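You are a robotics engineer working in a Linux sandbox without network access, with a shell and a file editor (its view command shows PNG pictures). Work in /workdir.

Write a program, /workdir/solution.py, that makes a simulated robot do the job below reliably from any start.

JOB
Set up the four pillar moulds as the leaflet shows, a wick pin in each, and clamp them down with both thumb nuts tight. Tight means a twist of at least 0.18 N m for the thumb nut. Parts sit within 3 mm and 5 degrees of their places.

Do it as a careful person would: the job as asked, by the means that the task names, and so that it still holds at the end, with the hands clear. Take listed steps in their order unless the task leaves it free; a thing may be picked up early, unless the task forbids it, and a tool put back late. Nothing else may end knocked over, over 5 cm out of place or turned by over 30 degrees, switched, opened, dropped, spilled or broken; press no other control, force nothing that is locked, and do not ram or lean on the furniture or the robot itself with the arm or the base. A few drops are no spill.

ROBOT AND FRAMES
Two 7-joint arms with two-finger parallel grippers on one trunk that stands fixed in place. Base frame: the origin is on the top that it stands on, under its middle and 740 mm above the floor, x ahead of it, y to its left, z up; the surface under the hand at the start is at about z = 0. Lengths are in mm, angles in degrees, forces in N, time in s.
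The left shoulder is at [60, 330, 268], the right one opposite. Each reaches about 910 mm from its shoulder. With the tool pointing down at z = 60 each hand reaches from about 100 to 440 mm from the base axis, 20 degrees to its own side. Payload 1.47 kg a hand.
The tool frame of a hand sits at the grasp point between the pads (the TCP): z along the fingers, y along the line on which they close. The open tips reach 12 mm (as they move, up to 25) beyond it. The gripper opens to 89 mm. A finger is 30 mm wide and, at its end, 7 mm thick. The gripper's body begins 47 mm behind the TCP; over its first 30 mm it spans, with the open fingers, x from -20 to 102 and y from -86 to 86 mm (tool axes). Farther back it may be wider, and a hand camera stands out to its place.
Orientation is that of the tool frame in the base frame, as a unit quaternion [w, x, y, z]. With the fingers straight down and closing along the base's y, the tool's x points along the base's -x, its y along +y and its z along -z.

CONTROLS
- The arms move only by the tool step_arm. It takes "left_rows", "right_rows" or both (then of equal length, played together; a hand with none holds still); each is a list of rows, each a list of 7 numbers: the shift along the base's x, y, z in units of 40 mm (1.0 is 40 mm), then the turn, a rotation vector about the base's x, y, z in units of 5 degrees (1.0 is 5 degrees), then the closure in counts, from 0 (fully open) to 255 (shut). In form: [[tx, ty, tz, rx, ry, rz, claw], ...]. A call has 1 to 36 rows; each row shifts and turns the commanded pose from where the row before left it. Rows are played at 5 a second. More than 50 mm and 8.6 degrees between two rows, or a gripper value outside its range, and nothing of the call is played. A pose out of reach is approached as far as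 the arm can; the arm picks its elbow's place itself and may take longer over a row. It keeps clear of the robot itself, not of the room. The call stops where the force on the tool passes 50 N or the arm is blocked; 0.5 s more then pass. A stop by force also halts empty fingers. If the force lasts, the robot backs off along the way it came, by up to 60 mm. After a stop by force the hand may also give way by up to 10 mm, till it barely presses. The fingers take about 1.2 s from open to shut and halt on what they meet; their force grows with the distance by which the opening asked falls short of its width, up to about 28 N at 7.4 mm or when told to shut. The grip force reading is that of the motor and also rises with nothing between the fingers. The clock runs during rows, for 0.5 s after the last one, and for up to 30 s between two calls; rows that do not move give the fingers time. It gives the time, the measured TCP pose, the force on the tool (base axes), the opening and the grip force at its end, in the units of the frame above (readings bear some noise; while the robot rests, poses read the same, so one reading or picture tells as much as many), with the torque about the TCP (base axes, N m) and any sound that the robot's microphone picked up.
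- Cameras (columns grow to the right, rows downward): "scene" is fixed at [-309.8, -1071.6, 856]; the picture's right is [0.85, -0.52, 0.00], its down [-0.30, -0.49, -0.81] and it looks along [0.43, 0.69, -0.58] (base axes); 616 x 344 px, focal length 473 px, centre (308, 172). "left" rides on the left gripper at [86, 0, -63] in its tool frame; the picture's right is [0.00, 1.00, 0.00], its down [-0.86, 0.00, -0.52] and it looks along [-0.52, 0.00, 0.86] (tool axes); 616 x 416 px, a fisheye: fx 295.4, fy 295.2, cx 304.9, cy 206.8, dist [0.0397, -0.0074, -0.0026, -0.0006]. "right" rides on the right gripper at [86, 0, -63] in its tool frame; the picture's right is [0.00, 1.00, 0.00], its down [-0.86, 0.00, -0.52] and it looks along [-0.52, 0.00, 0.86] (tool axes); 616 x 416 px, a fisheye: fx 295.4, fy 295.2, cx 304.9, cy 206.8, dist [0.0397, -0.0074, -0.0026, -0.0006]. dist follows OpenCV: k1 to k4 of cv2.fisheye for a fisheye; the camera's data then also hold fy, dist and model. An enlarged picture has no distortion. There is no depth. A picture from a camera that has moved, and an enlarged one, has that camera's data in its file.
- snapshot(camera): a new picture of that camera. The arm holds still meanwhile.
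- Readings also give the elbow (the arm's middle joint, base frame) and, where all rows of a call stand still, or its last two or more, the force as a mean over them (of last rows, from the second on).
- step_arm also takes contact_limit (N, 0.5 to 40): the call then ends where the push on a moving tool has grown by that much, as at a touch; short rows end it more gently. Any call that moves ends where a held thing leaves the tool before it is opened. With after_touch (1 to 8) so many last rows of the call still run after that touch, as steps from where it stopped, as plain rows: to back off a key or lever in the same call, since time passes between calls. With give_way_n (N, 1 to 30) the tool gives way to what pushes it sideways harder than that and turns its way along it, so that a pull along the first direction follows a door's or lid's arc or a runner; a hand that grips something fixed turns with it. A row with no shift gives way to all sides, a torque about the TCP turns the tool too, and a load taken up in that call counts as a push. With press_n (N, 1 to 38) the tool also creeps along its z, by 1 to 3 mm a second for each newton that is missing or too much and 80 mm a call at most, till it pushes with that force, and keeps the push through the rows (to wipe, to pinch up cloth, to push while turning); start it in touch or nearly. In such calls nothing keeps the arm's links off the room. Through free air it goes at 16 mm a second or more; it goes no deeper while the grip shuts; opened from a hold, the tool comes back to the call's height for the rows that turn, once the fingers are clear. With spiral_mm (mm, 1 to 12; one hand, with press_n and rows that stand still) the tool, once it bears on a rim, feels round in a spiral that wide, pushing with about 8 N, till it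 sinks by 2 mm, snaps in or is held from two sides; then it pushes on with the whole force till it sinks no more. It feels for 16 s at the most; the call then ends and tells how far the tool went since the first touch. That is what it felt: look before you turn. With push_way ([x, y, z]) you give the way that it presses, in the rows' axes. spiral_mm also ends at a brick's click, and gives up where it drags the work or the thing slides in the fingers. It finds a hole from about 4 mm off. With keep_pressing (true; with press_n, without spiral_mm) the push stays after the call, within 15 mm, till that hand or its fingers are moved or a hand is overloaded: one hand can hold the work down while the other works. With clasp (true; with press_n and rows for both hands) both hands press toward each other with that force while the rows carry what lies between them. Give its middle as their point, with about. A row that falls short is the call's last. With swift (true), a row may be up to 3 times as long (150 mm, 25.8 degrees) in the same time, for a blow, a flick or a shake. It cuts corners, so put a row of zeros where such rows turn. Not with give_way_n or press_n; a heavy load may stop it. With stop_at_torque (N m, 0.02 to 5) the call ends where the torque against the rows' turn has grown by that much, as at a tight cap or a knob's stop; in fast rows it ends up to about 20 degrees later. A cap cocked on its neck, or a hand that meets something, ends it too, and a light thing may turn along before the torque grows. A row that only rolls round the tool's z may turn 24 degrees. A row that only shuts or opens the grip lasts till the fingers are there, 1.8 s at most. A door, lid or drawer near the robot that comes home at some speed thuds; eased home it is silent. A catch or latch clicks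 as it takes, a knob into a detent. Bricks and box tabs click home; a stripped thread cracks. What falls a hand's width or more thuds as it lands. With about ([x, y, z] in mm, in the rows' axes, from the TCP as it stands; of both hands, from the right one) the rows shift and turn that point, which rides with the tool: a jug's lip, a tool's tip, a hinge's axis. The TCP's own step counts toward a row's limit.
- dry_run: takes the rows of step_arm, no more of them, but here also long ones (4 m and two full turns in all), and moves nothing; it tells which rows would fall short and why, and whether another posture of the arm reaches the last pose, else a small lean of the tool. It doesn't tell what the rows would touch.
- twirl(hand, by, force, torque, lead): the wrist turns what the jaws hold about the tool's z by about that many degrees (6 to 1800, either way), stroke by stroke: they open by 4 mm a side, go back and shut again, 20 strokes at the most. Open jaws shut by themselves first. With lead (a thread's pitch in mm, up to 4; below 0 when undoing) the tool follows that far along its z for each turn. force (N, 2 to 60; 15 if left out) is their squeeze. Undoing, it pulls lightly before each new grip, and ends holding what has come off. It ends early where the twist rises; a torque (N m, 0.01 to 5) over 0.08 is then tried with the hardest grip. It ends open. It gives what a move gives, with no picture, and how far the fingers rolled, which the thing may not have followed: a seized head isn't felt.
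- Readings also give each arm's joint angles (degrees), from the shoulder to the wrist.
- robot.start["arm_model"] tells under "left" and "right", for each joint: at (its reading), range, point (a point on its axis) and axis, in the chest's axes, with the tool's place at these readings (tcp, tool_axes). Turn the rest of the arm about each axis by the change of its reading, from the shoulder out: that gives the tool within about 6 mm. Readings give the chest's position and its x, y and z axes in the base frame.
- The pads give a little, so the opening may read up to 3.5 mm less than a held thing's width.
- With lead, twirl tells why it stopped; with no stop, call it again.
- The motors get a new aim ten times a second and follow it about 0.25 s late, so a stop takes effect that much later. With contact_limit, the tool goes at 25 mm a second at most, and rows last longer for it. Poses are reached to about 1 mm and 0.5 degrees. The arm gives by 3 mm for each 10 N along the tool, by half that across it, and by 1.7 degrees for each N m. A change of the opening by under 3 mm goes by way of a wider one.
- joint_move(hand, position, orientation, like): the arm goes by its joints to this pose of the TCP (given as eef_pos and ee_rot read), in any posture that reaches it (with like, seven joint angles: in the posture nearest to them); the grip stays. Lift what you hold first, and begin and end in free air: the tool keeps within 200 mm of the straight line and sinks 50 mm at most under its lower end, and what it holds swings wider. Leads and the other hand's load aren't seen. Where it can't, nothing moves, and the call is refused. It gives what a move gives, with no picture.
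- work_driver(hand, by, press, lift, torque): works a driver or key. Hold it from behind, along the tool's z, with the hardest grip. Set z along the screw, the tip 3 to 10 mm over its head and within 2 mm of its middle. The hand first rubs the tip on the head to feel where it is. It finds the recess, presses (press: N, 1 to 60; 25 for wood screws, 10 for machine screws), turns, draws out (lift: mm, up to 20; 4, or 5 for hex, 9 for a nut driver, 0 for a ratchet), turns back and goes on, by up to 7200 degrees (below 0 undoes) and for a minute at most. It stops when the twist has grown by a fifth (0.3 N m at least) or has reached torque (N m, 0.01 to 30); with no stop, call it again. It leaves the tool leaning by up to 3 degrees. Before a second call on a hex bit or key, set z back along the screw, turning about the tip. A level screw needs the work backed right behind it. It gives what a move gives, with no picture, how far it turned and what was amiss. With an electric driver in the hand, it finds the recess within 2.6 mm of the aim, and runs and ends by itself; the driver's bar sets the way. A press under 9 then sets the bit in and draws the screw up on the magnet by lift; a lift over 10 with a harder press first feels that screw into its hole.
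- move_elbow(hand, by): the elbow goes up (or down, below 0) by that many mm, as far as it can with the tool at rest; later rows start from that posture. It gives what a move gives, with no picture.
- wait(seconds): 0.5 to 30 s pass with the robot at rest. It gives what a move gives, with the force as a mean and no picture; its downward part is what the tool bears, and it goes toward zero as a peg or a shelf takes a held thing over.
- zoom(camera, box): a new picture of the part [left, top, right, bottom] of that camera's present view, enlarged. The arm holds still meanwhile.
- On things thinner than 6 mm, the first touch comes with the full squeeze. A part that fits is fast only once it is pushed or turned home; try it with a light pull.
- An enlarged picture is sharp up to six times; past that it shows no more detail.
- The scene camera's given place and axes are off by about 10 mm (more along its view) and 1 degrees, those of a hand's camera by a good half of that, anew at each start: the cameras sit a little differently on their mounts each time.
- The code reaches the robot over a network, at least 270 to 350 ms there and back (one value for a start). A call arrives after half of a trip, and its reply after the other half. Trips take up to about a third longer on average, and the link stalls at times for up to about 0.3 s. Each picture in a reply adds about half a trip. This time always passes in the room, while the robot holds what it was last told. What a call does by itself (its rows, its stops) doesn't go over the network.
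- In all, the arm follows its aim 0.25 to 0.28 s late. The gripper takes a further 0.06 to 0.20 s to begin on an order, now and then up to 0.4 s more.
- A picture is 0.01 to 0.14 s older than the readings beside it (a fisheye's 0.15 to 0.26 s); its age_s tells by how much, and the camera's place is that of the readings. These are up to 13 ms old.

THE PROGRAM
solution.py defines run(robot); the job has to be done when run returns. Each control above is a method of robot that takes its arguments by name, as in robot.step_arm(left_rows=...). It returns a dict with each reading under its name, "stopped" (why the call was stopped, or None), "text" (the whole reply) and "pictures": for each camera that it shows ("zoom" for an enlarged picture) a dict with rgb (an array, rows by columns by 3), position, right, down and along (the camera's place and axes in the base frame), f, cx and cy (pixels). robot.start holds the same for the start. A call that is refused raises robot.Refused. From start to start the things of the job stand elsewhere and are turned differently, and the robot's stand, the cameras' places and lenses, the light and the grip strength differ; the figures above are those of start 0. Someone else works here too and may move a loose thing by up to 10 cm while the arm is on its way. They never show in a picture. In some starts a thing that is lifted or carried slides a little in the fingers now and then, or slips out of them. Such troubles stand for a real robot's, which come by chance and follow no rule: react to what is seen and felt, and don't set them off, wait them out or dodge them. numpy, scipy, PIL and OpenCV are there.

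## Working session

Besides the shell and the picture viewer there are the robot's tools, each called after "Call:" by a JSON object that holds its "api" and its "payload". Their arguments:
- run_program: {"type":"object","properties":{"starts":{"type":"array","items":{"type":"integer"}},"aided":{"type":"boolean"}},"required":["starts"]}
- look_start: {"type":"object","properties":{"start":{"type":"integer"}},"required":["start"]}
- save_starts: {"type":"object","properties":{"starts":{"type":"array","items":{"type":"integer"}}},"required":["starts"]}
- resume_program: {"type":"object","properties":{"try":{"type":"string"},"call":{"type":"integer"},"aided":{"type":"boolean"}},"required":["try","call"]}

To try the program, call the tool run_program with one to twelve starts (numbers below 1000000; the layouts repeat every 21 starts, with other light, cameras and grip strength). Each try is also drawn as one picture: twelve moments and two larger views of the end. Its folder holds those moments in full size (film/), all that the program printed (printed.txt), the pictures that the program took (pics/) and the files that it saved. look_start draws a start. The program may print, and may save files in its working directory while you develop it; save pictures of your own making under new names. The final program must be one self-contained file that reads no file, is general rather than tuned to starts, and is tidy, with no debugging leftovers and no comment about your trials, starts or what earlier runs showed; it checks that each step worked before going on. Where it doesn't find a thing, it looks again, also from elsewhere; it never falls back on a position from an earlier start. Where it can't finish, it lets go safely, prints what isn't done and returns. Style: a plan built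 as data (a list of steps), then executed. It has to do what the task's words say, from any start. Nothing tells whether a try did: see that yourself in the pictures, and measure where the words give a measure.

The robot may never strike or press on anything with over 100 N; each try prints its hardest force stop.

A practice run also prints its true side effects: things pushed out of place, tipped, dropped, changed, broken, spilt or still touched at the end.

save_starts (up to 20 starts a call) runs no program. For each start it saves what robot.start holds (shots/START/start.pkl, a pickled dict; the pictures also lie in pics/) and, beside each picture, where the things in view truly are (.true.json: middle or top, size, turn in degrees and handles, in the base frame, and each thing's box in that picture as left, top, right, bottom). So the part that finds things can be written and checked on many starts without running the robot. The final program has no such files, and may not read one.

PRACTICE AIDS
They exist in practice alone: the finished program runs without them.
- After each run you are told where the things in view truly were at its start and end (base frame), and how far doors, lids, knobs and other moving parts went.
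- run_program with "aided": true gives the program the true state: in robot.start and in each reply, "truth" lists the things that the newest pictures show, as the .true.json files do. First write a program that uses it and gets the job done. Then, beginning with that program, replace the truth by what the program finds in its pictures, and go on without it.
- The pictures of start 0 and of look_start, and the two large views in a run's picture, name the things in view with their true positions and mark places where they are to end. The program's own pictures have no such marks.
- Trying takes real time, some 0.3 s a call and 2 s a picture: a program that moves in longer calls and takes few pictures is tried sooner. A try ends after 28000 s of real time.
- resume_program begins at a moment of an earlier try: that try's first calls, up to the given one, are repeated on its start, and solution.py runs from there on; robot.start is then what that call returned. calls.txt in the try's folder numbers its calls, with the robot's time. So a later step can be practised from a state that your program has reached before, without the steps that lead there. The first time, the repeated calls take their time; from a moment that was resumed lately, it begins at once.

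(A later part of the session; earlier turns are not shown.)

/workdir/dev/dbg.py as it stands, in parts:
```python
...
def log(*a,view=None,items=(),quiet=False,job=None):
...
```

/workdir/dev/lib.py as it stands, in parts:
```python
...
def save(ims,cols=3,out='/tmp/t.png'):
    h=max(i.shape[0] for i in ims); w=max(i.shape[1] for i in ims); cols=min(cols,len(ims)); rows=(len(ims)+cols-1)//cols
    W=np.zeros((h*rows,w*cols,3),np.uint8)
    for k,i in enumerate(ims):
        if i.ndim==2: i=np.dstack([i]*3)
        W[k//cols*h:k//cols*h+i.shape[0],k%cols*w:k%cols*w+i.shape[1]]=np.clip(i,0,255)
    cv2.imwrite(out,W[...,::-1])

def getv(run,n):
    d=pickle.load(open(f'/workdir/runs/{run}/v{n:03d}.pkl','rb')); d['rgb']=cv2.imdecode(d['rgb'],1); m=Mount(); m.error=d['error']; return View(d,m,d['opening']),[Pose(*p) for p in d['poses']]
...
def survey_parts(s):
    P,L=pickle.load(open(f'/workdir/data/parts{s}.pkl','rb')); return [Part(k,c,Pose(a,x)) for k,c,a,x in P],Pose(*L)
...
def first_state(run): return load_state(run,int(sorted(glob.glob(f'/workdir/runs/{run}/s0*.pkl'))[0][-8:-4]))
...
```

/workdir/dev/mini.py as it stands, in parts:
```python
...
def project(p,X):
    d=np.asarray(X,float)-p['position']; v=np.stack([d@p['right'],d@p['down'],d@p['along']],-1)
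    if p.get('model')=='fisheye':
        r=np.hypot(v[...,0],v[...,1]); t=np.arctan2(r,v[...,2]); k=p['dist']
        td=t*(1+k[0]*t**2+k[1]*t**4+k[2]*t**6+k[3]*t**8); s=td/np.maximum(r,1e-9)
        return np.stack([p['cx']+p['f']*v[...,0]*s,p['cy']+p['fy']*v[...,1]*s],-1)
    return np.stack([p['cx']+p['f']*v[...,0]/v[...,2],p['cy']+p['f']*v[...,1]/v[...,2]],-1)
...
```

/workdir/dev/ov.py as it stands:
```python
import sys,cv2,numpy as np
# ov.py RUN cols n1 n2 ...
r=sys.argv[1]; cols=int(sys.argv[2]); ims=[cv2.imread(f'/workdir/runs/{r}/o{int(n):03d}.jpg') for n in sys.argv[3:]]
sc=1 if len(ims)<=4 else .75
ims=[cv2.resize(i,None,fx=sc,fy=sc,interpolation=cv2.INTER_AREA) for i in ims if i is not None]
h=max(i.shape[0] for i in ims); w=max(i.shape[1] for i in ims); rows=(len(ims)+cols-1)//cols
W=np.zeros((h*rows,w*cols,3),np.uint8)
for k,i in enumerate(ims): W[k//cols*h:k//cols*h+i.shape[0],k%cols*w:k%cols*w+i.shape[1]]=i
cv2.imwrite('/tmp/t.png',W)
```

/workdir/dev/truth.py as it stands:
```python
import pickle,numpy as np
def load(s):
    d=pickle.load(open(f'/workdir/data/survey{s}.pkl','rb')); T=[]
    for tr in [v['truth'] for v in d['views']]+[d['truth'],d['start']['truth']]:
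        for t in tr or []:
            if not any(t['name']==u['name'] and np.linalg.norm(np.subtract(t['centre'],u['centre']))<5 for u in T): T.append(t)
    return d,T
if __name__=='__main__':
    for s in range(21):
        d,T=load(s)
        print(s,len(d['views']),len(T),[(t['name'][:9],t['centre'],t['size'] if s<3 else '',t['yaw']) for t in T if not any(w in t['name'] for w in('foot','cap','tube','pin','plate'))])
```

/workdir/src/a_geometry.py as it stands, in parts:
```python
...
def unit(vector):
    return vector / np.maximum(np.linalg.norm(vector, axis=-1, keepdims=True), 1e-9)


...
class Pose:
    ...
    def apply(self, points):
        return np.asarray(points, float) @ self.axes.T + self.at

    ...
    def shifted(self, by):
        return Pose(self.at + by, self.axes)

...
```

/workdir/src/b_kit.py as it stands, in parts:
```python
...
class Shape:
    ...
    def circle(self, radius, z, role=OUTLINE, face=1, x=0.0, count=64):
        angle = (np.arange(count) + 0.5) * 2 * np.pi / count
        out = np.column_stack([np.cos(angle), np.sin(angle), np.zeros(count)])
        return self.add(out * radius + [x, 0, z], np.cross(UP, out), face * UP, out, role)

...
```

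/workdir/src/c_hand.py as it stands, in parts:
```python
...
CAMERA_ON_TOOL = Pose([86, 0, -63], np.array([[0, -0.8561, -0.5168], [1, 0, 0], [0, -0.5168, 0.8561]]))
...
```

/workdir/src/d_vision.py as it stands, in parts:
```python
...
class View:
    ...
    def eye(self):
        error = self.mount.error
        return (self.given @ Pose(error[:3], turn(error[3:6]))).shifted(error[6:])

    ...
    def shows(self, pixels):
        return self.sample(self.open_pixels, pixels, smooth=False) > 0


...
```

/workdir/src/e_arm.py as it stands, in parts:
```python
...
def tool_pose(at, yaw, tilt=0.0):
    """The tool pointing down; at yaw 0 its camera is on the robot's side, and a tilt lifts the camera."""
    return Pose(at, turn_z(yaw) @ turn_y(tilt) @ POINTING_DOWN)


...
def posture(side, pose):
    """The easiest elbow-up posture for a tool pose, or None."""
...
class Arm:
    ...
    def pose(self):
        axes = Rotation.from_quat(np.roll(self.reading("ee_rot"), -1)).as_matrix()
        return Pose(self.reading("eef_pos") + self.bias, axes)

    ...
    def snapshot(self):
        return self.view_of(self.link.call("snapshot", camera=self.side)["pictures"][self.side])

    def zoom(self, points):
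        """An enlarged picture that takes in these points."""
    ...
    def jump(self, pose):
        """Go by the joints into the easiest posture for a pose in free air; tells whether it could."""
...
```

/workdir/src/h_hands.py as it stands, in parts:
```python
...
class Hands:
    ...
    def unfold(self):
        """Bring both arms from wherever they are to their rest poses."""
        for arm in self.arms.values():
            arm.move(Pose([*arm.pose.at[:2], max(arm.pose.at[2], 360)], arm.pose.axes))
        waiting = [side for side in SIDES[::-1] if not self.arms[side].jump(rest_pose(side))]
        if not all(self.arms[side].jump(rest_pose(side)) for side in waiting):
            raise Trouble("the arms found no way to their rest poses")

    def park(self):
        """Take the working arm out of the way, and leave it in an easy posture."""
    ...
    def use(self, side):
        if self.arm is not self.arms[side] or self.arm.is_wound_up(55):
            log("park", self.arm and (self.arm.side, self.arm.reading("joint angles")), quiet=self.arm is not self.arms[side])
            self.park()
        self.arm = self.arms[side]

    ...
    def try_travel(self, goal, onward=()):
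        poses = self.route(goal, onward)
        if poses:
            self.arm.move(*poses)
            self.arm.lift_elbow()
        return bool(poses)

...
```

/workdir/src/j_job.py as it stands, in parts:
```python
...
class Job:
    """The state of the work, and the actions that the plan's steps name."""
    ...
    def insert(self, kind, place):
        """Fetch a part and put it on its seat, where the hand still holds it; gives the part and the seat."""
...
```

View /tmp/t.png

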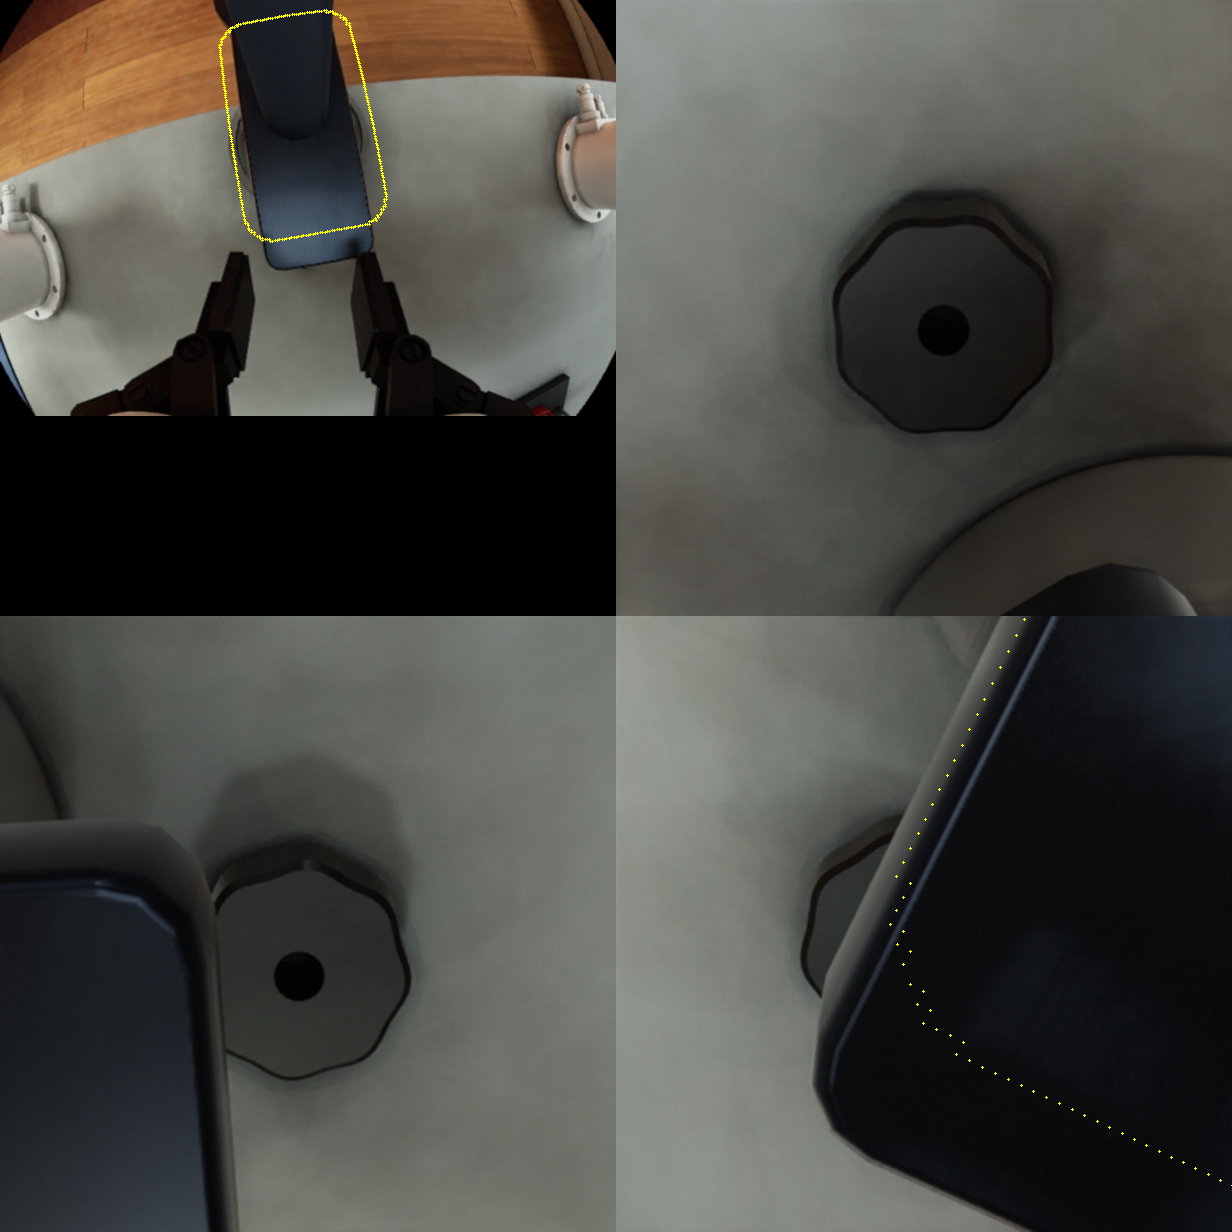

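```bash
cd /workdir; awk '$1>=574 && $1<=612' runs/026_start106/joints.txt | cut -c1-170; cat runs/026_start*/log.txt runs/025_start*/log.txt | awk '/STEP screw on/{p=1} /STEP run down/{p=0} p && /^(ready|touch|press|spiral|twirl|gauge)/' | cut -c1-130 | grep -v "^ready" | head -130
```

```text
576 1050 step_arm left | 623 364 132 | 6 24 -10 102 5 55 83 | 226 323 514 | -0 0 0 | 
578 1052 step_arm left | 621 364 49 | 5 31 -9 106 7 44 82 | 256 319 490 | 1 0 1 | 
580 1053 step_arm left | 622 364 48 | 5 31 -9 106 7 43 82 | 256 319 490 | 1 0 0 | 
581 1054 step_arm left | 621 364 47 | 5 31 -9 106 7 43 82 | 256 319 490 | 0 0 -1 | 
582 1056 step_arm left | 622 365 30 | 5 34 -9 106 8 41 81 | 266 320 485 | 1 1 -1 | 
583 1057 step_arm left | 621 365 29 | 5 34 -9 106 7 41 81 | 263 320 480 | 1 0 -0 | 
584 1059 step_arm left | 621 365 29 | 5 34 -9 106 7 41 81 | 263 320 480 | 0 -0 -0 | 
585 1060 step_arm left | 620 365 42 | 5 32 -10 106 7 43 82 | 259 321 489 | 0 0 -0 | 
587 1065 step_arm left | 409 254 199 | 18 -20 -6 142 -3 59 99 | 17 349 560 | 0 0 -0 | 
589 1067 step_arm left | 411 255 198 | 18 -20 -6 142 -2 58 98 | 16 350 565 | -1 1 0 | 
591 1068 step_arm left | 411 255 187 | 18 -19 -5 143 -3 56 99 | 19 347 562 | -0 0 1 | 
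592 1070 step_arm left | 410 253 172 | 18 -17 -6 144 -2 54 98 | 28 344 562 | 0 -1 0 | 
593 1071 step_arm left | 410 254 172 | 18 -18 -6 144 -2 53 98 | 27 347 562 | -1 -0 -0 | 
594 1072 step_arm left | 410 255 172 | 18 -17 -6 144 -2 53 98 | 27 346 565 | -0 0 -1 | 
595 1073 step_arm left | 410 255 173 | 18 -17 -6 144 -2 54 98 | 23 348 564 | -0 -1 -1 | 
596 1075 step_arm left | 411 255 168 | 18 -17 -6 144 -2 53 98 | 31 346 565 | -2 -0 1 | stopped in row 5 (left hand): the force on the tool changed by as much
597 1077 step_arm left | 411 255 168 | 18 -17 -6 144 -2 52 98 | 31 346 568 | -2 5 7 | 
598 1078 step_arm left | 407 253 191 | 18 -19 -5 142 -2 57 98 | 18 352 562 | 0 -3 -11 | 
600 1080 step_arm left | 410 256 197 | 18 -20 -8 142 2 57 93 | 12 353 563 | -1 -5 -11 | 
602 1081 step_arm left | 409 253 194 | 18 -20 -8 143 3 56 93 | 13 357 560 | 1 5 -6 | 
603 1082 step_arm left | 406 249 213 | 18 -22 -7 141 3 60 94 | 6 354 558 | -0 -3 -13 | 
604 1084 step_arm left | 411 252 249 | 18 -23 -7 136 3 66 94 | -1 357 560 | -1 1 -11 | 
606 1087 step_arm left | 366 326 157 | 16 -31 -20 157 -4 50 57 | -39 378 544 | 2 -4 -6 | stopped in row 11 (left hand): the force on the tool passed its limit 
607 1088 step_arm left | 370 324 174 | 16 -31 -18 154 -5 54 60 | -36 375 544 | -1 -4 -13 | 
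608 1090 step_arm left | 366 329 250 | 16 -38 -18 146 -4 68 59 | -70 387 530 | 1 -0 -13 | 
610 1093 step_arm left | 294 278 155 | 28 -46 -20 165 -10 60 28 | -86 429 509 | -1 2 -7 | stopped in row 11 (left hand): the force on the tool passed its limit 
611 1095 step_arm left | 295 277 175 | 28 -47 -19 162 -9 64 29 | -93 429 504 | 3 -3 -12 | 
612 1096 step_arm left | 291 279 251 | 29 -51 -16 152 -7 79 30 | -108 436 492 | -1 2 -10 | 
touch [-0.11  0.11  3.58] [-0.4  0.7  0.8] 
press 0.38 [-6.2  2.9  7.9] 
twirl 450 450.0 None None [377.88 296.84 165.41] 43.4 1323.8 
gauge [ 0.55 -0.14 -1.42] 134.78 0.84 [137]
gauge [ 0.55 -0.14 -1.42] 134.78 0.84 [138]
touch [-0.14  0.37  0.19] [-0.4  0.4  0.5] 
twirl 450 450.0 None None [367.88  -2.66 165.01] 43.9 1496.7 
gauge [ 0.34 -0.05 -1.85] 134.35 0.84 [147]
gauge [ 0.34 -0.05 -1.85] 134.35 0.84 [148]
touch [0.32 0.43 3.8 ] [-1.5 -0.4  0.9] 
press 3.4 [-2.3  4.6  6.6] 
touch [-0.13  0.    3.72] [-0.3  0.6 -0.5] 
press -0.47 [-3.8  4.2 13.1] 
touch [ 0.19 -0.15 -0.38] [-0.7 -0.9  0.3] 
touch [-0.03 -0.75  4.27] [0.3 1.6 0.3] 
press 3.78 [0.6 2.6 6.7] 
spiral -0.64 [2.9 0.7 5.4] None 
touch [-0.31 -0.   -0.24] [0.1 0.9 0.5] 
touch [-0.37  0.52  0.11] [-0.1 -0.3  0.4] 
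touch [ 0.43 -1.28  8.3 ] [-0.9 -0.4 -0.1] 
press 8.0 [-0.8  2.   6.7] 
touch [0.79 0.76 6.71] [-0.7  0.   0.2] 
press 3.41 [0.7 0.8 0.3] 
press 3.21 [-0.6  1.   7.1] 
spiral 1.91 [1.9 1.7 8.6] None 
touch [0.03 0.62 3.25] [ 0.  -0.2  0.4] 
press 2.76 [-1.4 -2.6  9.3] 
spiral -1.73 [ 2.7 -1.5  9.1] None 
touch [0.18 0.39 0.01] [ 0.3 -0.4  1.1] 
touch [0.57 0.16 7.1 ] [-1.9  0.8  0.5] 
press 2.9 [-0.3  0.5 -1.2] 
press -0.5 [-2.6  2.8  7.9] 
touch [-0.13 -0.2   7.2 ] [ 0.4  0.5 -0.4] 
press -0.2 [-0.5 -1.  -0.2] 
touch [-0.06 -0.02 -0.93] [-0.6  0.3 -0.2] 
touch [ 0.39 -0.59  2.52] [-0.5 -0.3  0.9] 
press 2.32 [-0.8  2.3  8.7] 
spiral 2.02 [0.7 1.5 4.8] None 
touch [-1.01 -0.07 -0.6 ] [-0.6  0.5  0.1] 
touch [ 0.83 -0.31 -0.29] [0.6 0.  1.5] 
touch [-0.18 -0.21  0.45] [0.2 0.3 0.7] 
touch [ 0.02 -0.72  0.02] [0.1 0.2 1.1] 
touch [ 0.75 -0.74  0.15] [-0.1  0.1 -1.2] 
touch [ 0.08 -0.11  3.32] [-1.   0.2  1.2] 
press 0.02 [-0.9  2.7  1.6] 
twirl 450 450.0 None None [251.38 215.53 164.87] 43.3 1462.1 
gauge [ 1.16 -0.25 -2.31] 133.89 0.73 [141]
gauge [ 1.16 -0.25 -2.31] 133.89 0.73 [142]
touch [-0.11  0.49 -0.25] [ 0.8 -1.  -0.1] 
twirl 450 450.0 None None [252.58 -83.57 164.17] 43.8 1651.8 
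gauge [-0.04 -1.29 -2.51] 133.69 0.66 [154]
gauge [-0.04 -1.29 -2.51] 133.69 0.66 [155]
touch [-0.07  0.38  0.56] [-3.1  2.5  1.9] 
twirl 450 450.0 None None [250.21 217.6  165.93] 42.6 1425.4 
gauge [-1.02 -0.65 -1.7 ] 134.5 0.85 [126]
gauge [-1.02 -0.65 -1.7 ] 134.5 0.85 [127]
touch [-0.44 -0.54  2.61] [0.  0.3 1.7] 
press -0.69 [-1.1  2.2  4. ] 
twirl 450 450.0 None None [252.5  -81.3  163.64] 43.6 1646.5 
gauge [ 0.29  0.99 -2.24] 133.96 0.77 [139]
gauge [ 0.29  0.99 -2.24] 133.96 0.77 [140]
touch [ 0.09  0.07 -0.22] [ 0.2 -1.1  0.2] 
twirl 450 450.0 None None [321.73 323.96 164.93] 42.4 1224.9 
gauge [-0.02 -0.21 -1.76] 134.44 0.88 [124]
gauge [-0.02 -0.21 -1.76] 134.44 0.88 [125]
touch [-0.08 -0.96 -0.32] [-1.1 -3.2  0.3] 
twirl 450 450.0 None None [335.24  24.25 164.12] 43.0 1398.9 
gauge [-0.24 -0.34 -1.88] 134.32 0.79 [134]
gauge [-0.24 -0.34 -1.88] 134.32 0.79 [135]
touch [ 0.14 -0.2   0.5 ] [-0.4 -0.3  0.5] 
twirl 450 450.0 None None [346.79  57.29 165.48] 43.5 1249.1 
gauge [-0.96  0.21 -2.05] 134.15 0.8 [120]
gauge [-0.96  0.21 -2.05] 134.15 0.8 [121]
touch [0.   0.41 0.03] [ 1.   0.4 -0.2] 
twirl 450 450.0 None None [ 328.42 -241.98  164.59] 43.4 1480.3 
gauge [ 0.28  0.22 -1.18] 135.02 0.85 [133]
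gauge [ 0.28  0.22 -1.18] 135.02 0.85 [134]
touch [-0.31 -0.53  3.71] [-0.3 -0.5 -0.1] 
press 3.21 [-1.2  2.6  6.7] 
touch [-0.9   0.93  0.39] [ 0.3 -0.9  0.6] 
twirl 450 450.0 None None [373.13 222.94 166.66] 41.4 1205.2 
gauge [-0.34 -0.28 -1.78] 134.42 0.84 [116]
gauge [-0.34 -0.28 -1.78] 134.42 0.84 [117]
touch [ 0.08 -0.53  0.32] [-0.3 -0.4  0.9] 
twirl 450 450.0 None None [381.42 -76.11 164.89] 41.4 1431.1 
gauge [ 0.15  0.75 -1.27] 134.93 0.85 [129]
gauge [ 0.15  0.75 -1.27] 134.93 0.85 [130]
touch [0.25 0.1  3.13] [-0.4 -0.1  0.6] 
press 2.84 [-2.9 -2.7  5.4] 
touch [-0.23 -0.25 -0.23] [0.2 0.3 0.5] 
twirl 450 450.0 None None [360.72 272.72 165.53] 41.1 1229.0 
gauge [-0.5   0.37 -1.57] 134.63 0.85 [115]
gauge [-0.5   0.37 -1.57] 134.63 0.85 [116]
touch [-0.75  0.28  2.95] [ 0.2 -0.7  0.3] 
press -0.74 [-2.  -4.8  7. ] 
touch [-0.6  -0.33 -0.44] [-1.  -0.1  1.8] 
touch [ 0.05 -0.44  0.63] [0.2 1.  0.5] 
touch [ 0.75 -0.36  3.58] [ 0.3 -0.2  0.3] 
press -0.13 [-3.2 -2.4  7. ] 
touch [ 0.62 -0.1   0.12] [ 0.1 -0.6  1.2] 
touch [ 0.47  1.   -0.04] [ 0.3 -0.9  0.3] 
touch [ 0.01 -0.1  -0.19] [-0.6  0.3  1. ] 
touch [ 0.4  -0.61  0.11] [-0.9  0.9  1.2] 
touch [0.28 0.08 7.39] [-0.3  1.  -0.3] 
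press -0.41 [-2.3  1.6  5.1] 
touch [1.22 0.16 8.12] [-0.4  0.3  0.7] 
press 7.72 [-2.4  0.8  6. ] 
spiral -1.58 [ 0.7 -0.1  1. ] stopped in row 2 (left hand): it sank and bears again, or is held from two sides; the commanded pose
touch [-0.23  0.12 -0.38] [0.5 0.8 0.1] 
touch [ 0.4  -0.02 -0.36] [ 0.1 -0.2  0.8] 
touch [-0.59  0.02 -0.29] [-0.1  0.5  0.1] 
touch [-0.35  1.16 -0.03] [-0.3  0.3  0.3] 
touch [ 0.17  0.49 -0.36] [-1.   0.9  0.8] 
touch [ 0.68  0.44 -0.11] [ 0.4 -0.2  0.1] 
touch [ 0.48 -0.12 -0.06] [ 0.5  0.5 -1.8] 
touch [-0.07 -0.47  0.45] [-0.6 -0.3  0.8] 
twirl 450 450.0 None None [339.11 238.22 165.96] 43.1 1215.0 
gauge [-0.29  0.21 -1.59] 134.61 0.75 [127]
gauge [-0.29  0.21 -1.59] 134.61 0.75 [128]
touch [-0.11 -1.44  0.19] [ 0.  -1.9  0.2] 
twirl 450 450.0 None None [310.46 -60.31 164.74] 41.0 1425.1 
gauge [-0.74 -0.32 -2.37] 133.83 0.68 [140]
gauge [-0.74 -0.32 -2.37] 133.83 0.68 [141]
touch [-0.16  0.58 -0.  ] [-0.4 -0.4  0. ] 
twirl 450 450.0 None None [370.09 164.67 165.42] 41.2 1126.3 
gauge [ 0.84 -0.05 -2.12] 134.08 0.74 [111]
gauge [ 0.84 -0.05 -2.12] 134.08 0.74 [112]
touch [ 0.25 -0.03 -0.38] [ 0.9 -0.3  1. ] 
twirl 450 450.0 None None [ 369.8  -134.83  164.4 ] 42.3 1313.8 
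gauge [-0.23 -0.54 -1.97] 134.23 0.82 [123]
```

```bash
cd /workdir; cat > /tmp/a.py <<'E'
import sys; sys.path.insert(0,'dev')
exec(open('dev/lib.py').read())
# other views that show the mast from the side
ims=[]
import re
for n in range(1,17):
    v,P=getv('026_start91',n)
    u=v.project(np.array([[40.,0,100]]))
    if v.shows(u)[0] and np.linalg.norm(v.eye.at-[40,0,100])<520:
        print(n,v.eye.at,u)
        im=cv2.resize(v.rgb,None,fx=3,fy=3,interpolation=cv2.INTER_CUBIC)
        for x,z,c in ((55,125,(255,255,0)),(72,112,(255,0,255))):
            for y in np.linspace(-28,28,8):
                p=(v.project(np.array([x,y,z],float))+.5)*3-.5
                cv2.circle(im,(int(p[0]),int(p[1])),2,c,-1)
        c=(u[0]*3).astype(int); im=cv2.copyMakeBorder(im,250,250,250,250,0)
        ims.append(im[c[1]:c[1]+500,c[0]:c[0]+500])
save(ims,3)
def ray(v,px):
    d=np.array([*( (np.array(px)-v.centre)/v.focal),1.]); return v.eye.at, v.eye.axes@d
v=getv('026_start91',127)[0]
for px in ((225,350),(238,600),(150,205),(0,208)):
    e,d=ray(v,px); print(127,px,[ (e+d*(z-e[2])/d[2]).round(1) for z in (100,110,125)])
v=getv('026_start91',128)[0]
for px in ((200,455),(240,545),(500,610),(400,0)):
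    e,d=ray(v,px); print(128,px,[ (e+d*(z-e[2])/d[2]).round(1) for z in (100,110,125)])
E
python3 /tmp/a.py
```

```text
6 [170.9 -99.1 409.4] [[201.76 251.01]]
7 [349.3   0.6 410.1] [[ 66.11 162.37]]
14 [172.8 100.5 409.8] [[411.34 250.32]]
15 [349.1  -1.6 410.8] [[541.73 162.78]]
127 (225, 350) [array([ 74. ,  17.1, 100. ]), array([ 74.4,  20.2, 110. ]), array([ 75.1,  24.8, 125. ])]
127 (238, 600) [array([ 73.5,  -5.4, 100. ]), array([ 74. ,  -0.6, 110. ]), array([ 74.7,   6.6, 125. ])]
127 (150, 205) [array([ 69. ,  28.9, 100. ]), array([ 69.8,  31.1, 110. ]), array([ 71. ,  34.4, 125. ])]
127 (0, 208) [array([ 57.3,  29.3, 100. ]), array([ 59. ,  31.5, 110. ]), array([ 61.5,  34.8, 125. ])]
128 (200, 455) [array([ 69.6, -25.8, 100. ]), array([ 65.9, -27.1, 110. ]), array([ 60.3, -29. , 125. ])]
128 (240, 545) [array([ 75.6, -19.2, 100. ]), array([ 71.4, -21. , 110. ]), array([ 65.1, -23.7, 125. ])]
128 (500, 610) [array([ 71. ,   4.1, 100. ]), array([ 67.1,   0.6, 110. ]), array([ 61.4,  -4.8, 125. ])]
128 (400, 0) [array([ 31.2, -27.6, 100. ]), array([ 30.3, -28.8, 110. ]), array([ 29.1, -30.5, 125. ])]
```

View /tmp/t.png

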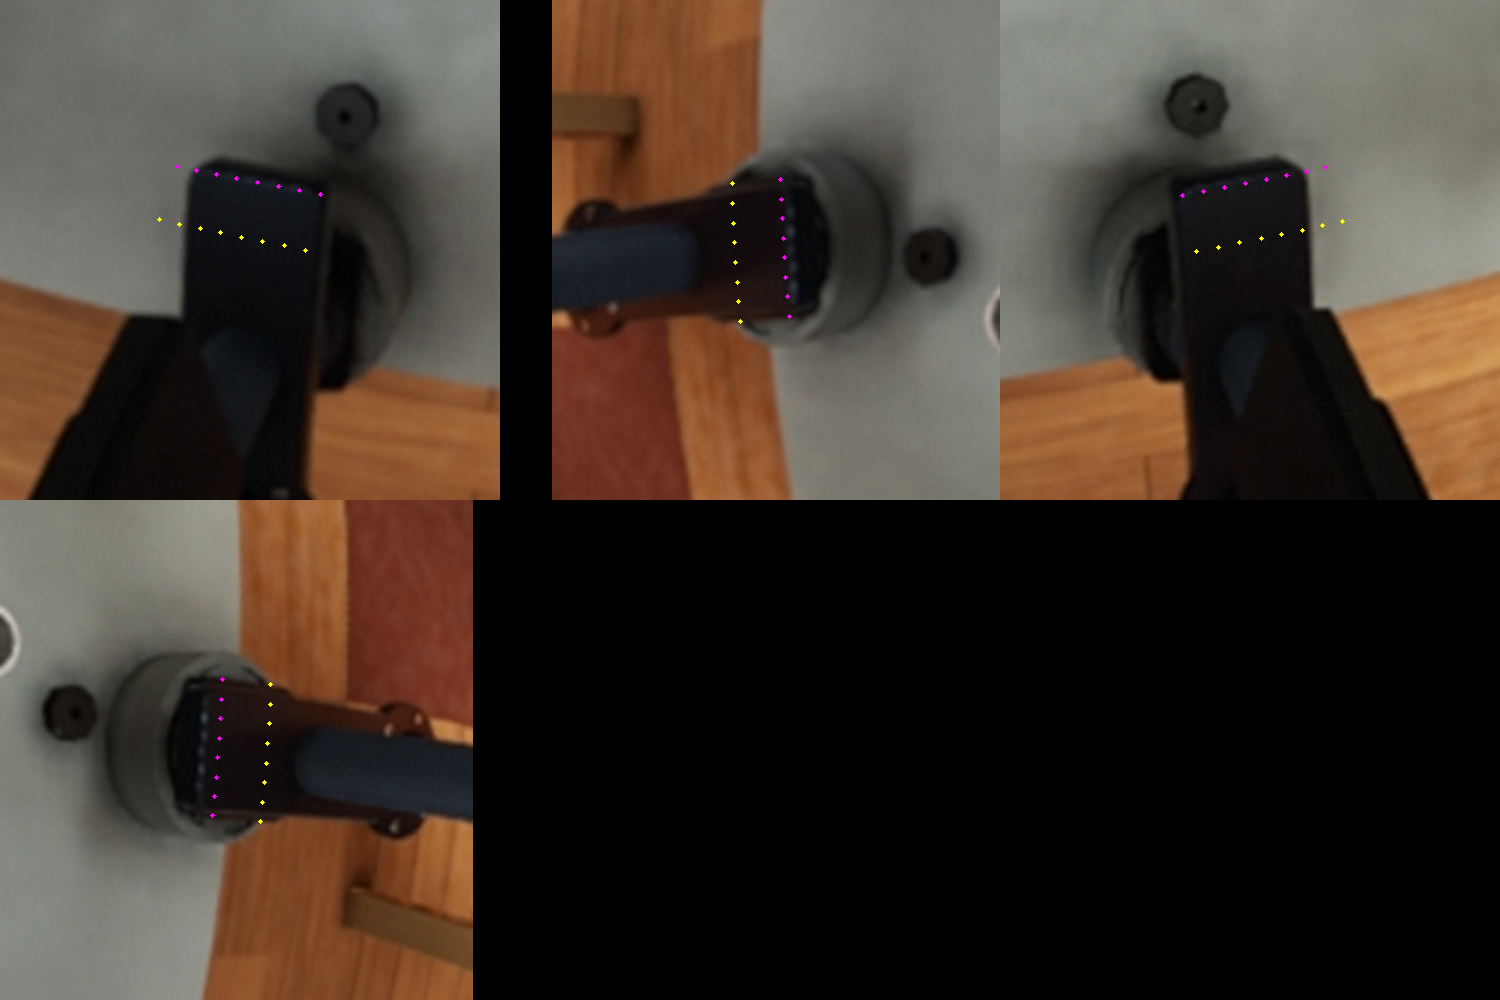

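```bash
cd /workdir; cat > /tmp/x_mast.py <<'E'
def run(robot):
    job=Job(robot); hands=job.hands; hands.unfold()
    arm=hands.arms['left']; hands.arm=arm
    def look(cam,target,yaw,tilt):
        tool=tool_pose(np.zeros(3),yaw,tilt); tool=tool.shifted(np.array(cam,float)-tool.apply(CAMERA_ON_TOOL.at))
        print(cam,tool.at,posture('left',tool) is not None)
        if arm.jump(tool):
            log('m',view=arm.snapshot()); log('m',view=arm.zoom(np.array([[-60,0,0],[90,0,0],[90,0,200],[-60,0,200.]])))
    look((230,30,330),None,180,20)
    look((150,0,300),None,180,0)
    look((250,0,260),None,180,35)
    hands.park(); arm=hands.arms['right']; hands.arm=arm
    r=robot.zoom(camera='scene',box=[180,130,330,280])['pictures']['zoom']
    import pickle; pickle.dump(r,open('scene.pkl','wb'))
E
python3 - <<'E'
import json,numpy as np,cv2
im=cv2.imread('/workdir/start0/pics/000_scene.png'); print(im.shape)
d=json.load(open('/workdir/start0/pics/000_scene.json')); print(d)
E
cat dev/build.sh
```

```text
(344, 616, 3)
{'position': [-309.8, -1071.6, 856.0], 'right': [0.8521, -0.5233, 0.0], 'down': [-0.3034, -0.494, -0.8148], 'along': [0.4264, 0.6943, -0.5797], 'f': 472.6, 'cx': 308.0, 'cy': 172.0, 'age_s': 0.043}
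#!/bin/bash
# usage: build.sh [extra.py]  -> solution.py = src/*.py (+ extra)
cd /workdir; cat src/*.py $@ > solution.py; python3 -m py_compile solution.py && wc -l solution.py
```

```bash
cd /workdir; cat > /tmp/x_mast.py <<'E'
def run(robot):
    job=Job(robot); hands=job.hands; hands.unfold()
    def look(side,cam,yaw,tilt):
        hands.use(side); arm=hands.arm
        tool=tool_pose(np.zeros(3),yaw,tilt); tool=tool.shifted(np.array(cam,float)-tool.apply(CAMERA_ON_TOOL.at))
        print(cam,tool.at,posture(side,tool) is not None)
        if hands.try_travel(tool):
            log('m',view=arm.snapshot()); log('m',view=arm.zoom(np.array([[-60,0,0],[90,0,0],[90,0,200],[-60,0,200.]])))
    look('left',(300,0,240),180,-25)
    look('left',(230,170,240),-135,-25)
    look('left',(140,150,300),-120,-5)
    look('left',(70,150,330),-90,0)
    look('right',(230,-170,240),135,-25)
    look('right',(70,-150,330),90,0)
    hands.park()
E
dev/build.sh dev/dbg.py /tmp/x_mast.py
```

```text
2470 solution.py
```

Call:
{"api": "run_program", "payload": {"starts": [91]}}

```text
start 91: the program ran to its end; ended at 89 s after 44 calls; force stops 0; side effects: none; picture: runs/027_start91/film.png
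truly, at the start (base frame, mm): mould base plate middle [368.0, 119.0, 70.0], turned -88.0 degrees; red mould foot middle [202.0, 80.0, 10.0], turned -48.0 degrees; wick pin middle [420.0, -157.0, 50.0], turned -78.0 degrees; widest mould tube middle [507.0, 343.0, 45.0], turned 57.0 degrees; red centring cap middle [357.0, -309.0, 7.0], turned -47.0 degrees; yellow mould foot middle [235.0, 215.0, 10.0], turned 154.0 degrees; wick pin middle [462.0, -221.0, 50.0], turned -78.0 degrees; wide mould tube middle [237.0, 320.0, 45.0], turned -6.0 degrees; yellow centring cap middle [638.0, -212.0, 7.0], turned -45.0 degrees; green mould foot middle [630.0, 360.0, 10.0], turned 2.0 degrees; wick pin middle [470.0, -150.0, 50.0], turned -54.0 degrees; slim mould tube middle [384.0, 366.0, 45.0], turned -119.0 degrees; green centring cap middle [262.0, -192.0, 7.0], turned -101.0 degrees; blue mould foot middle [310.0, 459.0, 10.0], turned -98.0 degrees; wick pin middle [443.0, -260.0, 50.0], turned -88.0 degrees; slimmest mould tube middle [173.0, -36.0, 45.0], turned -114.0 degrees
truly, at the end (base frame, mm): mould base plate middle [368.0, 119.0, 70.0], turned -88.0 degrees; red mould foot middle [202.0, 80.0, 10.0], turned -48.0 degrees; wick pin middle [420.0, -157.0, 50.0], turned -78.0 degrees; widest mould tube middle [507.0, 343.0, 45.0], turned 57.0 degrees; red centring cap middle [357.0, -309.0, 7.0], turned -47.0 degrees; yellow mould foot middle [235.0, 215.0, 10.0], turned 154.0 degrees; wick pin middle [462.0, -221.0, 50.0], turned -78.0 degrees; wide mould tube middle [237.0, 320.0, 45.0], turned -6.0 degrees; yellow centring cap middle [638.0, -212.0, 7.0], turned -45.0 degrees; green mould foot middle [630.0, 360.0, 10.0], turned 2.0 degrees; wick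 pin middle [470.0, -150.0, 50.0], turned -54.0 degrees; slim mould tube middle [384.0, 366.0, 45.0], turned -119.0 degrees; green centring cap middle [262.0, -192.0, 7.0], turned -101.0 degrees; blue mould foot middle [310.0, 459.0, 10.0], turned -98.0 degrees; wick pin middle [443.0, -260.0, 50.0], turned -88.0 degrees; slimmest mould tube middle [173.0, -36.0, 45.0], turned -114.0 degrees
(300, 0, 240) [195.43   0.   219.25] True
(230, 170, 240) [156.06  96.06 219.25] True
(140, 150, 300) [ 94.42  71.05 244.74] True
(70, 150, 330) [ 70.  64. 267.] True
(230, -170, 240) [156.06 -96.06 219.25] True
(70, -150, 330) [ 70. -64. 267.] True
```

```bash
cd /workdir; cat runs/027_start91/log.txt | head -20; python3 dev/ov.py 027_start91 3 2 4 6 8 10 12
```

```text
m [001]
m [002]
park ('left', array([-17.1, -23.6,  63.8, 127. ,  37.4,  87.1,  31.6])) 
elbow 83.02 4.41 [ 28.4 -51.2  13.5 159.2  36.   78.4  71.6] None 
m [003]
m [004]
m [005]
m [006]
elbow 87.8 5.58 [ 63.7 -45.5  17.6 146.   13.   78.3 163.8] None 
m [007]
m [008]
elbow 91.18 7.76 [-23.1 -19.8 -37.2 107.4 -11.7  88.7  11.3] None 
elbow 80.33 6.58 [ 25.3 -51.   15.7 158.4  37.7  79.5  70.1] None 
m [009]
m [010]
elbow 99.32 3.76 [ 63.3 -45.2  18.5 145.9  13.4  78.3 164. ] None 
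m [011]
m [012]
elbow 88.76 5.28 [-24.8 -19.7 -35.2 107.3 -11.3  89.   11.7] None 
```

View /tmp/t.png

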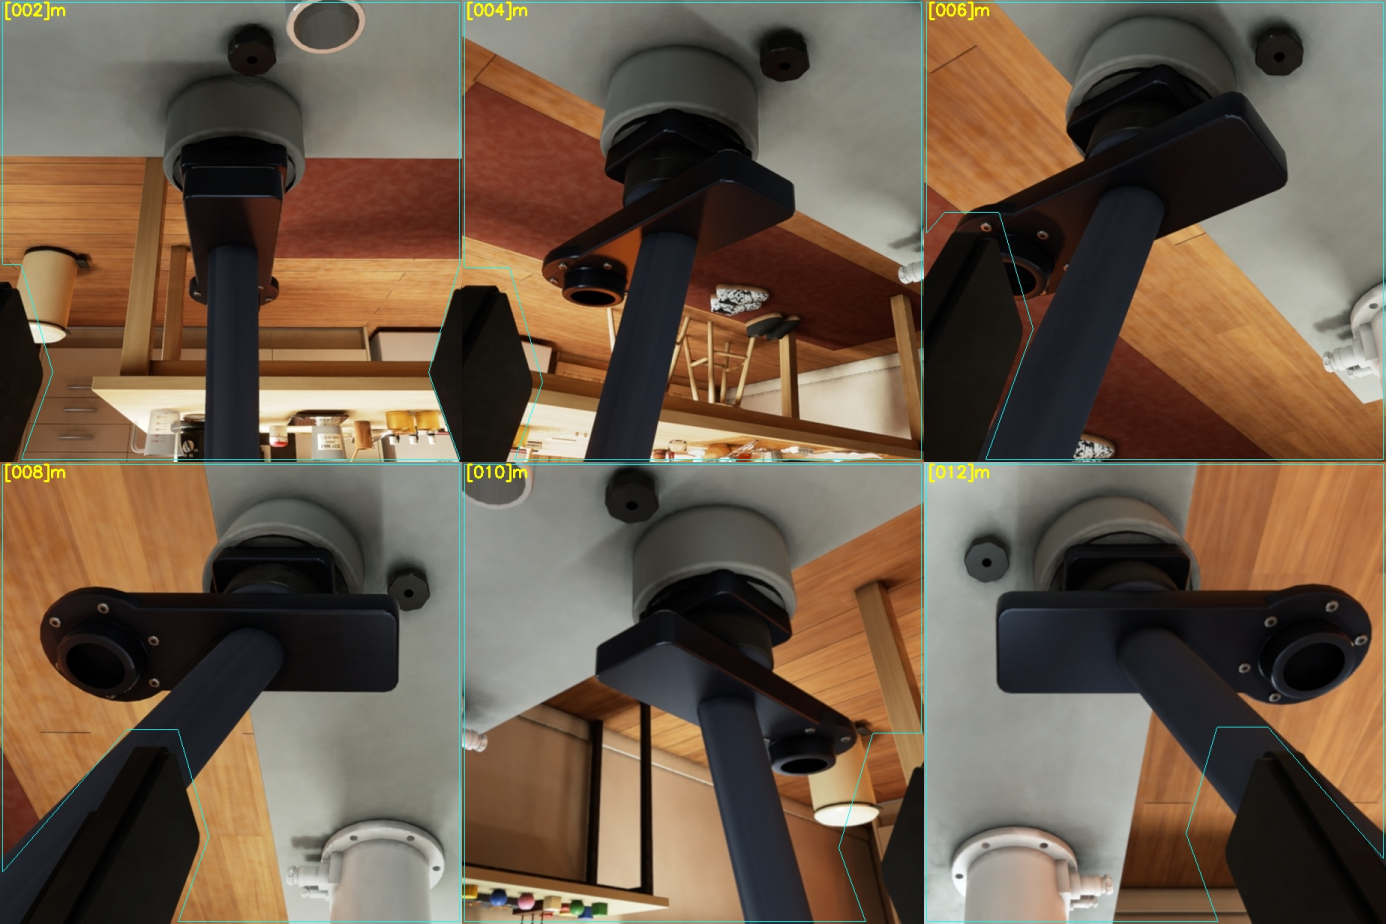

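```bash
cd /workdir; cat > /tmp/a.py <<'E'
import sys; sys.path.insert(0,'dev')
exec(open('dev/lib.py').read())
S=first_state('026_start91')[1]
V={n:getv('027_start91',n)[0] for n in (2,4,6,8,10,12)}
for n,v in V.items(): v.mount.error=S['arms']['left' if n<10 else 'right'][0]
k=616/462
off={2:(0,0),4:(462,0),6:(924,0),8:(0,462),10:(462,462),12:(924,462)}
def ray(n,px):
    v=V[n]; px=(np.array(px)-off[n])*k
    d=np.array([*((px-v.centre)/v.focal),1.]); return v.eye.at, unit(v.eye.axes@d)
def tri(*obs):
    A=0;b=0
    for o in obs:
        e,d=ray(*o); M=np.eye(3)-np.outer(d,d); A=A+M;b=b+M@e
    return np.linalg.solve(A,b)
print('top front +y',tri((8,(398,612)),(12,(997,692)),(4,(728,182)),(2,(184,197))))
print('top front -y',tri((8,(398,690)),(12,(997,611)),(10,(662,646)),(2,(282,197))))
print('low front +y',tri((4,(728,150)),(2,(184,167))))
def plane(n,a,b):
    e,d1=ray(n,a); _,d2=ray(n,b); nn=unit(np.cross(d1,d2)); return nn,nn@e
P=[plane(8,(250,652),(120,785)),plane(4,(672,245),(620,455)),plane(10,(726,710),(778,915)),plane(2,(232,250),(232,455)),plane(6,(1138,205),(1030,430))]
for z in (110,200,300):
    A=np.array([p[0][:2] for p in P]); b=np.array([p[1]-p[0][2]*z for p in P]); print(z,np.linalg.lstsq(A,b,rcond=None)[0])
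e,d1=ray(2,(207,300)); _,d2=ray(2,(258,300)); print('width',np.linalg.norm(d1-d2)*310)
E
python3 /tmp/a.py; cat src/c_hand.py
```

```text
top front +y [ 72.22  24.9  107.99]
top front -y [ 72.55 -24.68 108.32]
low front +y [72.74 25.81 90.82]
110 [-4.5  -0.74]
200 [-31.24  -0.25]
300 [-60.95   0.31]
width 29.3870933737237
# ---------------------------------------------------------- the hand's shape

CAMERA_ON_TOOL = Pose([86, 0, -63], np.array([[0, -0.8561, -0.5168], [1, 0, 0], [0, -0.5168, 0.8561]]))
FULL_OPENING = 89.0


def tip_reach(opening):
    """How far the finger tips stand beyond the TCP."""
    return float(np.sqrt(55.0 ** 2 - (opening / 2 - 9.7) ** 2) - 29.9)


def finger_hulls(opening):
    """Corner points of the convex pieces of both fingers, in the tool frame."""
    gap, tip = opening / 2, tip_reach(opening)
    knuckle = (np.interp(opening, [0, 47, 89], [52, 72, 86]), np.interp(opening, [0, 47, 89], [-36, -46, -63]))
    pad = [(15, gap, tip), (15, gap + 7.5, tip), (15, gap, tip - 33), (15, gap + 13, tip - 33)]
    links = [(15, gap + 1, tip - 33), (15, gap + 15, tip - 33), (15, min(gap + 2, 30), -46), (9, *knuckle),
             (9, knuckle[0] - 4, knuckle[1] + 8), (9, 50, knuckle[1] - 22)]
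    return [np.array([(sx * x, sy * y, z) for x, y, z in piece for sx in (-1, 1)])
            for piece in (pad, links) for sy in (-1, 1)]


def slab(*levels):
    """Corner points of a convex piece, given as (z, x from, x to, half width in y) at some levels."""
    return np.array([(x, sy * y, z) for z, x0, x1, y in levels for x in (x0, x1) for sy in (-1, 1)], float)


PALM_HULL = slab((-45, -21, 21, 51), (-100, -24, 24, 51), (-145, -24, 24, 43))
BODY_HULLS = [PALM_HULL,
              slab((-45, -22, 22, 25), (-100, -32, 32, 20), (-145, -37, 37, 18)),
              slab((-76, -57, -30, 15), (-113, -57, -30, 15)),                      # connector box
              slab((-59, 88, 94, 15), (-72, 70, 103, 15), (-93, 80, 100, 15)),      # camera
              slab((-80, 74, 80, 6), (-108, 30, 50, 6), (-120, 30, 34, 6)),         # its stalk
              slab((-145, -38, 38, 50), (-270, -45, 45, 50))]                       # wrist
BODY_POINTS = surface(BODY_HULLS[:-1], 5)


@lru_cache
def hand_points(opening, spacing):
    return surface(finger_hulls(opening) + BODY_HULLS, spacing)
```

```bash
cd /workdir; cat > /tmp/a.py <<'E'
import sys; sys.path.insert(0,'dev')
exec(open('dev/lib.py').read())
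for s in range(21):
    try: P,L=survey_parts(s)
    except Exception as e: print(s,e); continue
    print(s,[(str(p),p.pose.at[:2].round()) for p in P if np.hypot(*p.pose.at[:2])<175])
E
python3 /tmp/a.py; grep -n "ROBOT_BLOCKS\|blocks_near\|hidden_by" src/*.py | cut -c1-170; sed -n 1,100p src/a_geometry.py
```

```text
0 [('yellow foot', array([81., 74.])), ('green foot', array([  39., -122.])), ('yellow cap', array([110., -14.]))]
1 [('nut', array([173.,  -1.]))]
2 [('yellow cap', array([133., -65.]))]
3 []
4 []
5 [('red cap', array([ 63., -92.]))]
6 [('yellow cap', array([118.,   3.]))]
7 [('nut', array([ 81., -12.]))]
8 []
9 [('red cap', array([ 101., -133.])), ('blue cap', array([128.,  -9.]))]
10 [('red foot', array([143.,  64.]))]
11 [('yellow foot', array([104., 108.]))]
12 []
13 [('nut', array([ 61., -68.]))]
14 [('blue cap', array([148., -92.])), ('blue tube', array([124.,  96.]))]
15 []
16 [('green foot', array([139.,  51.]))]
17 []
18 [('blue tube', array([ 94., 124.]))]
19 []
20 []
src/d_vision.py:85:def hidden_by(blocks, eye, points):
src/d_vision.py:106:        keep = view.shows(pixels) & ~hidden_by(blocks, eye.at, world) if len(points) else np.zeros(0, bool)
src/e_arm.py:8:ROBOT_BLOCKS = [Block(np.zeros(3), 52, 48), Block(np.array([5.0, 0, 0]), 12, 125, (38, 18)),     # mast and columns
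src/f_survey.py:291:        self.ground = (self.map[..., 0] > 0) & np.all([block.beside(self.map) > 22 for block in ROBOT_BLOCKS], axis=0)
src/g_scene.py:43:    def blocks_near(self, part, at):
src/g_scene.py:51:        tops = [block.top * (block.beside(cells) < 2) for block in self.blocks([load]) + ROBOT_BLOCKS]
src/g_scene.py:58:        gaps = [block.distance(points).min() for block in [*blocks, *ROBOT_BLOCKS]
src/g_scene.py:227:    blocks = scene.blocks_near(part, at)
src/g_scene.py:240:            hidden = hidden_by(blocks, tool.apply(CAMERA_ON_TOOL.at) + UP * 20, np.array([at + UP * 10]))[0]
src/g_scene.py:292:    blocks = scene.blocks([part]) + ROBOT_BLOCKS
src/h_hands.py:118:        found = fit(part.shape, part.pose, [view], freedoms, spans, self.scene.blocks_near(part, part.pose.at))
src/j_job.py:84:        found = lie_of(part, views, self.scene.blocks_near(part, part.middle))
src/j_job.py:310:        blocks = self.scene.blocks_near(part, seat.at)
"""Set up the pillar mould kit: feet, wick pins, tubes, caps, clamp bar and thumb nuts.

The hand cameras survey the table and calibrate themselves on the coloured parts.
The leaflet's steps are then laid out as a plan and carried out one by one; each
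part is found again just before it is gripped, measured in the hand, set in by
touch and checked in a picture.  Lengths are in mm and angles in degrees.
"""
import re
from copy import copy
from dataclasses import dataclass, field
from functools import lru_cache
from itertools import chain, islice, product

import cv2
import numpy as np
from scipy import ndimage
from scipy.optimize import least_squares
from scipy.sparse import coo_matrix
from scipy.sparse.csgraph import dijkstra
from scipy.spatial import ConvexHull
from scipy.spatial.transform import Rotation

# ------------------------------------------------------------------ geometry

UP = np.array([0.0, 0.0, 1.0])
POINTING_DOWN = np.diag([-1.0, 1.0, -1.0])


def turn(vector):
    """Rotation matrix of a rotation vector in degrees."""
    return cv2.Rodrigues(np.radians(np.asarray(vector, float)))[0]


def turn_y(angle):
    c, s = np.cos(np.radians(angle)), np.sin(np.radians(angle))
    return np.array([[c, 0, s], [0, 1, 0], [-s, 0, c]])


def turn_z(angle):
    c, s = np.cos(np.radians(angle)), np.sin(np.radians(angle))
    return np.array([[c, -s, 0], [s, c, 0], [0, 0, 1]])


def turn_between(start, end):
    """Rotation vector (degrees, base axes) that takes one orientation to another."""
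    return Rotation.from_matrix(end @ start.T).as_rotvec(degrees=True)


def heading(vector):
    return float(np.degrees(np.arctan2(vector[1], vector[0])))


def wrap(angle):
    return (angle + 180) % 360 - 180


def unit(vector):
    return vector / np.maximum(np.linalg.norm(vector, axis=-1, keepdims=True), 1e-9)


def apart(a, b):
    """Distance between two points as seen from above."""
    return float(np.hypot(a[0] - b[0], a[1] - b[1]))


@dataclass
class Pose:
    """A frame: its origin and its axes (as columns)."""
    at: np.ndarray
    axes: np.ndarray = field(default_factory=lambda: np.eye(3))

    def __post_init__(self):
        self.at = np.array(self.at, float)

    def __matmul__(self, other):
        return Pose(self.apply(other.at), self.axes @ other.axes)

    def apply(self, points):
        return np.asarray(points, float) @ self.axes.T + self.at

    def inverse(self):
        return Pose(-self.at @ self.axes, self.axes.T)

    def shifted(self, by):
        return Pose(self.at + by, self.axes)

    def nudged(self, change):
        """Shifted by change[:3] and turned about its origin by change[3:]."""
        return Pose(self.at + change[:3], turn(change[3:]) @ self.axes)

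    @property
    def yaw(self):
        return heading(self.axes[:, 0])

    @property
    def lean(self):
        """Angle of its z from the vertical."""
        return float(np.degrees(np.arccos(np.clip(self.axes[2, 2], -1, 1))))
```

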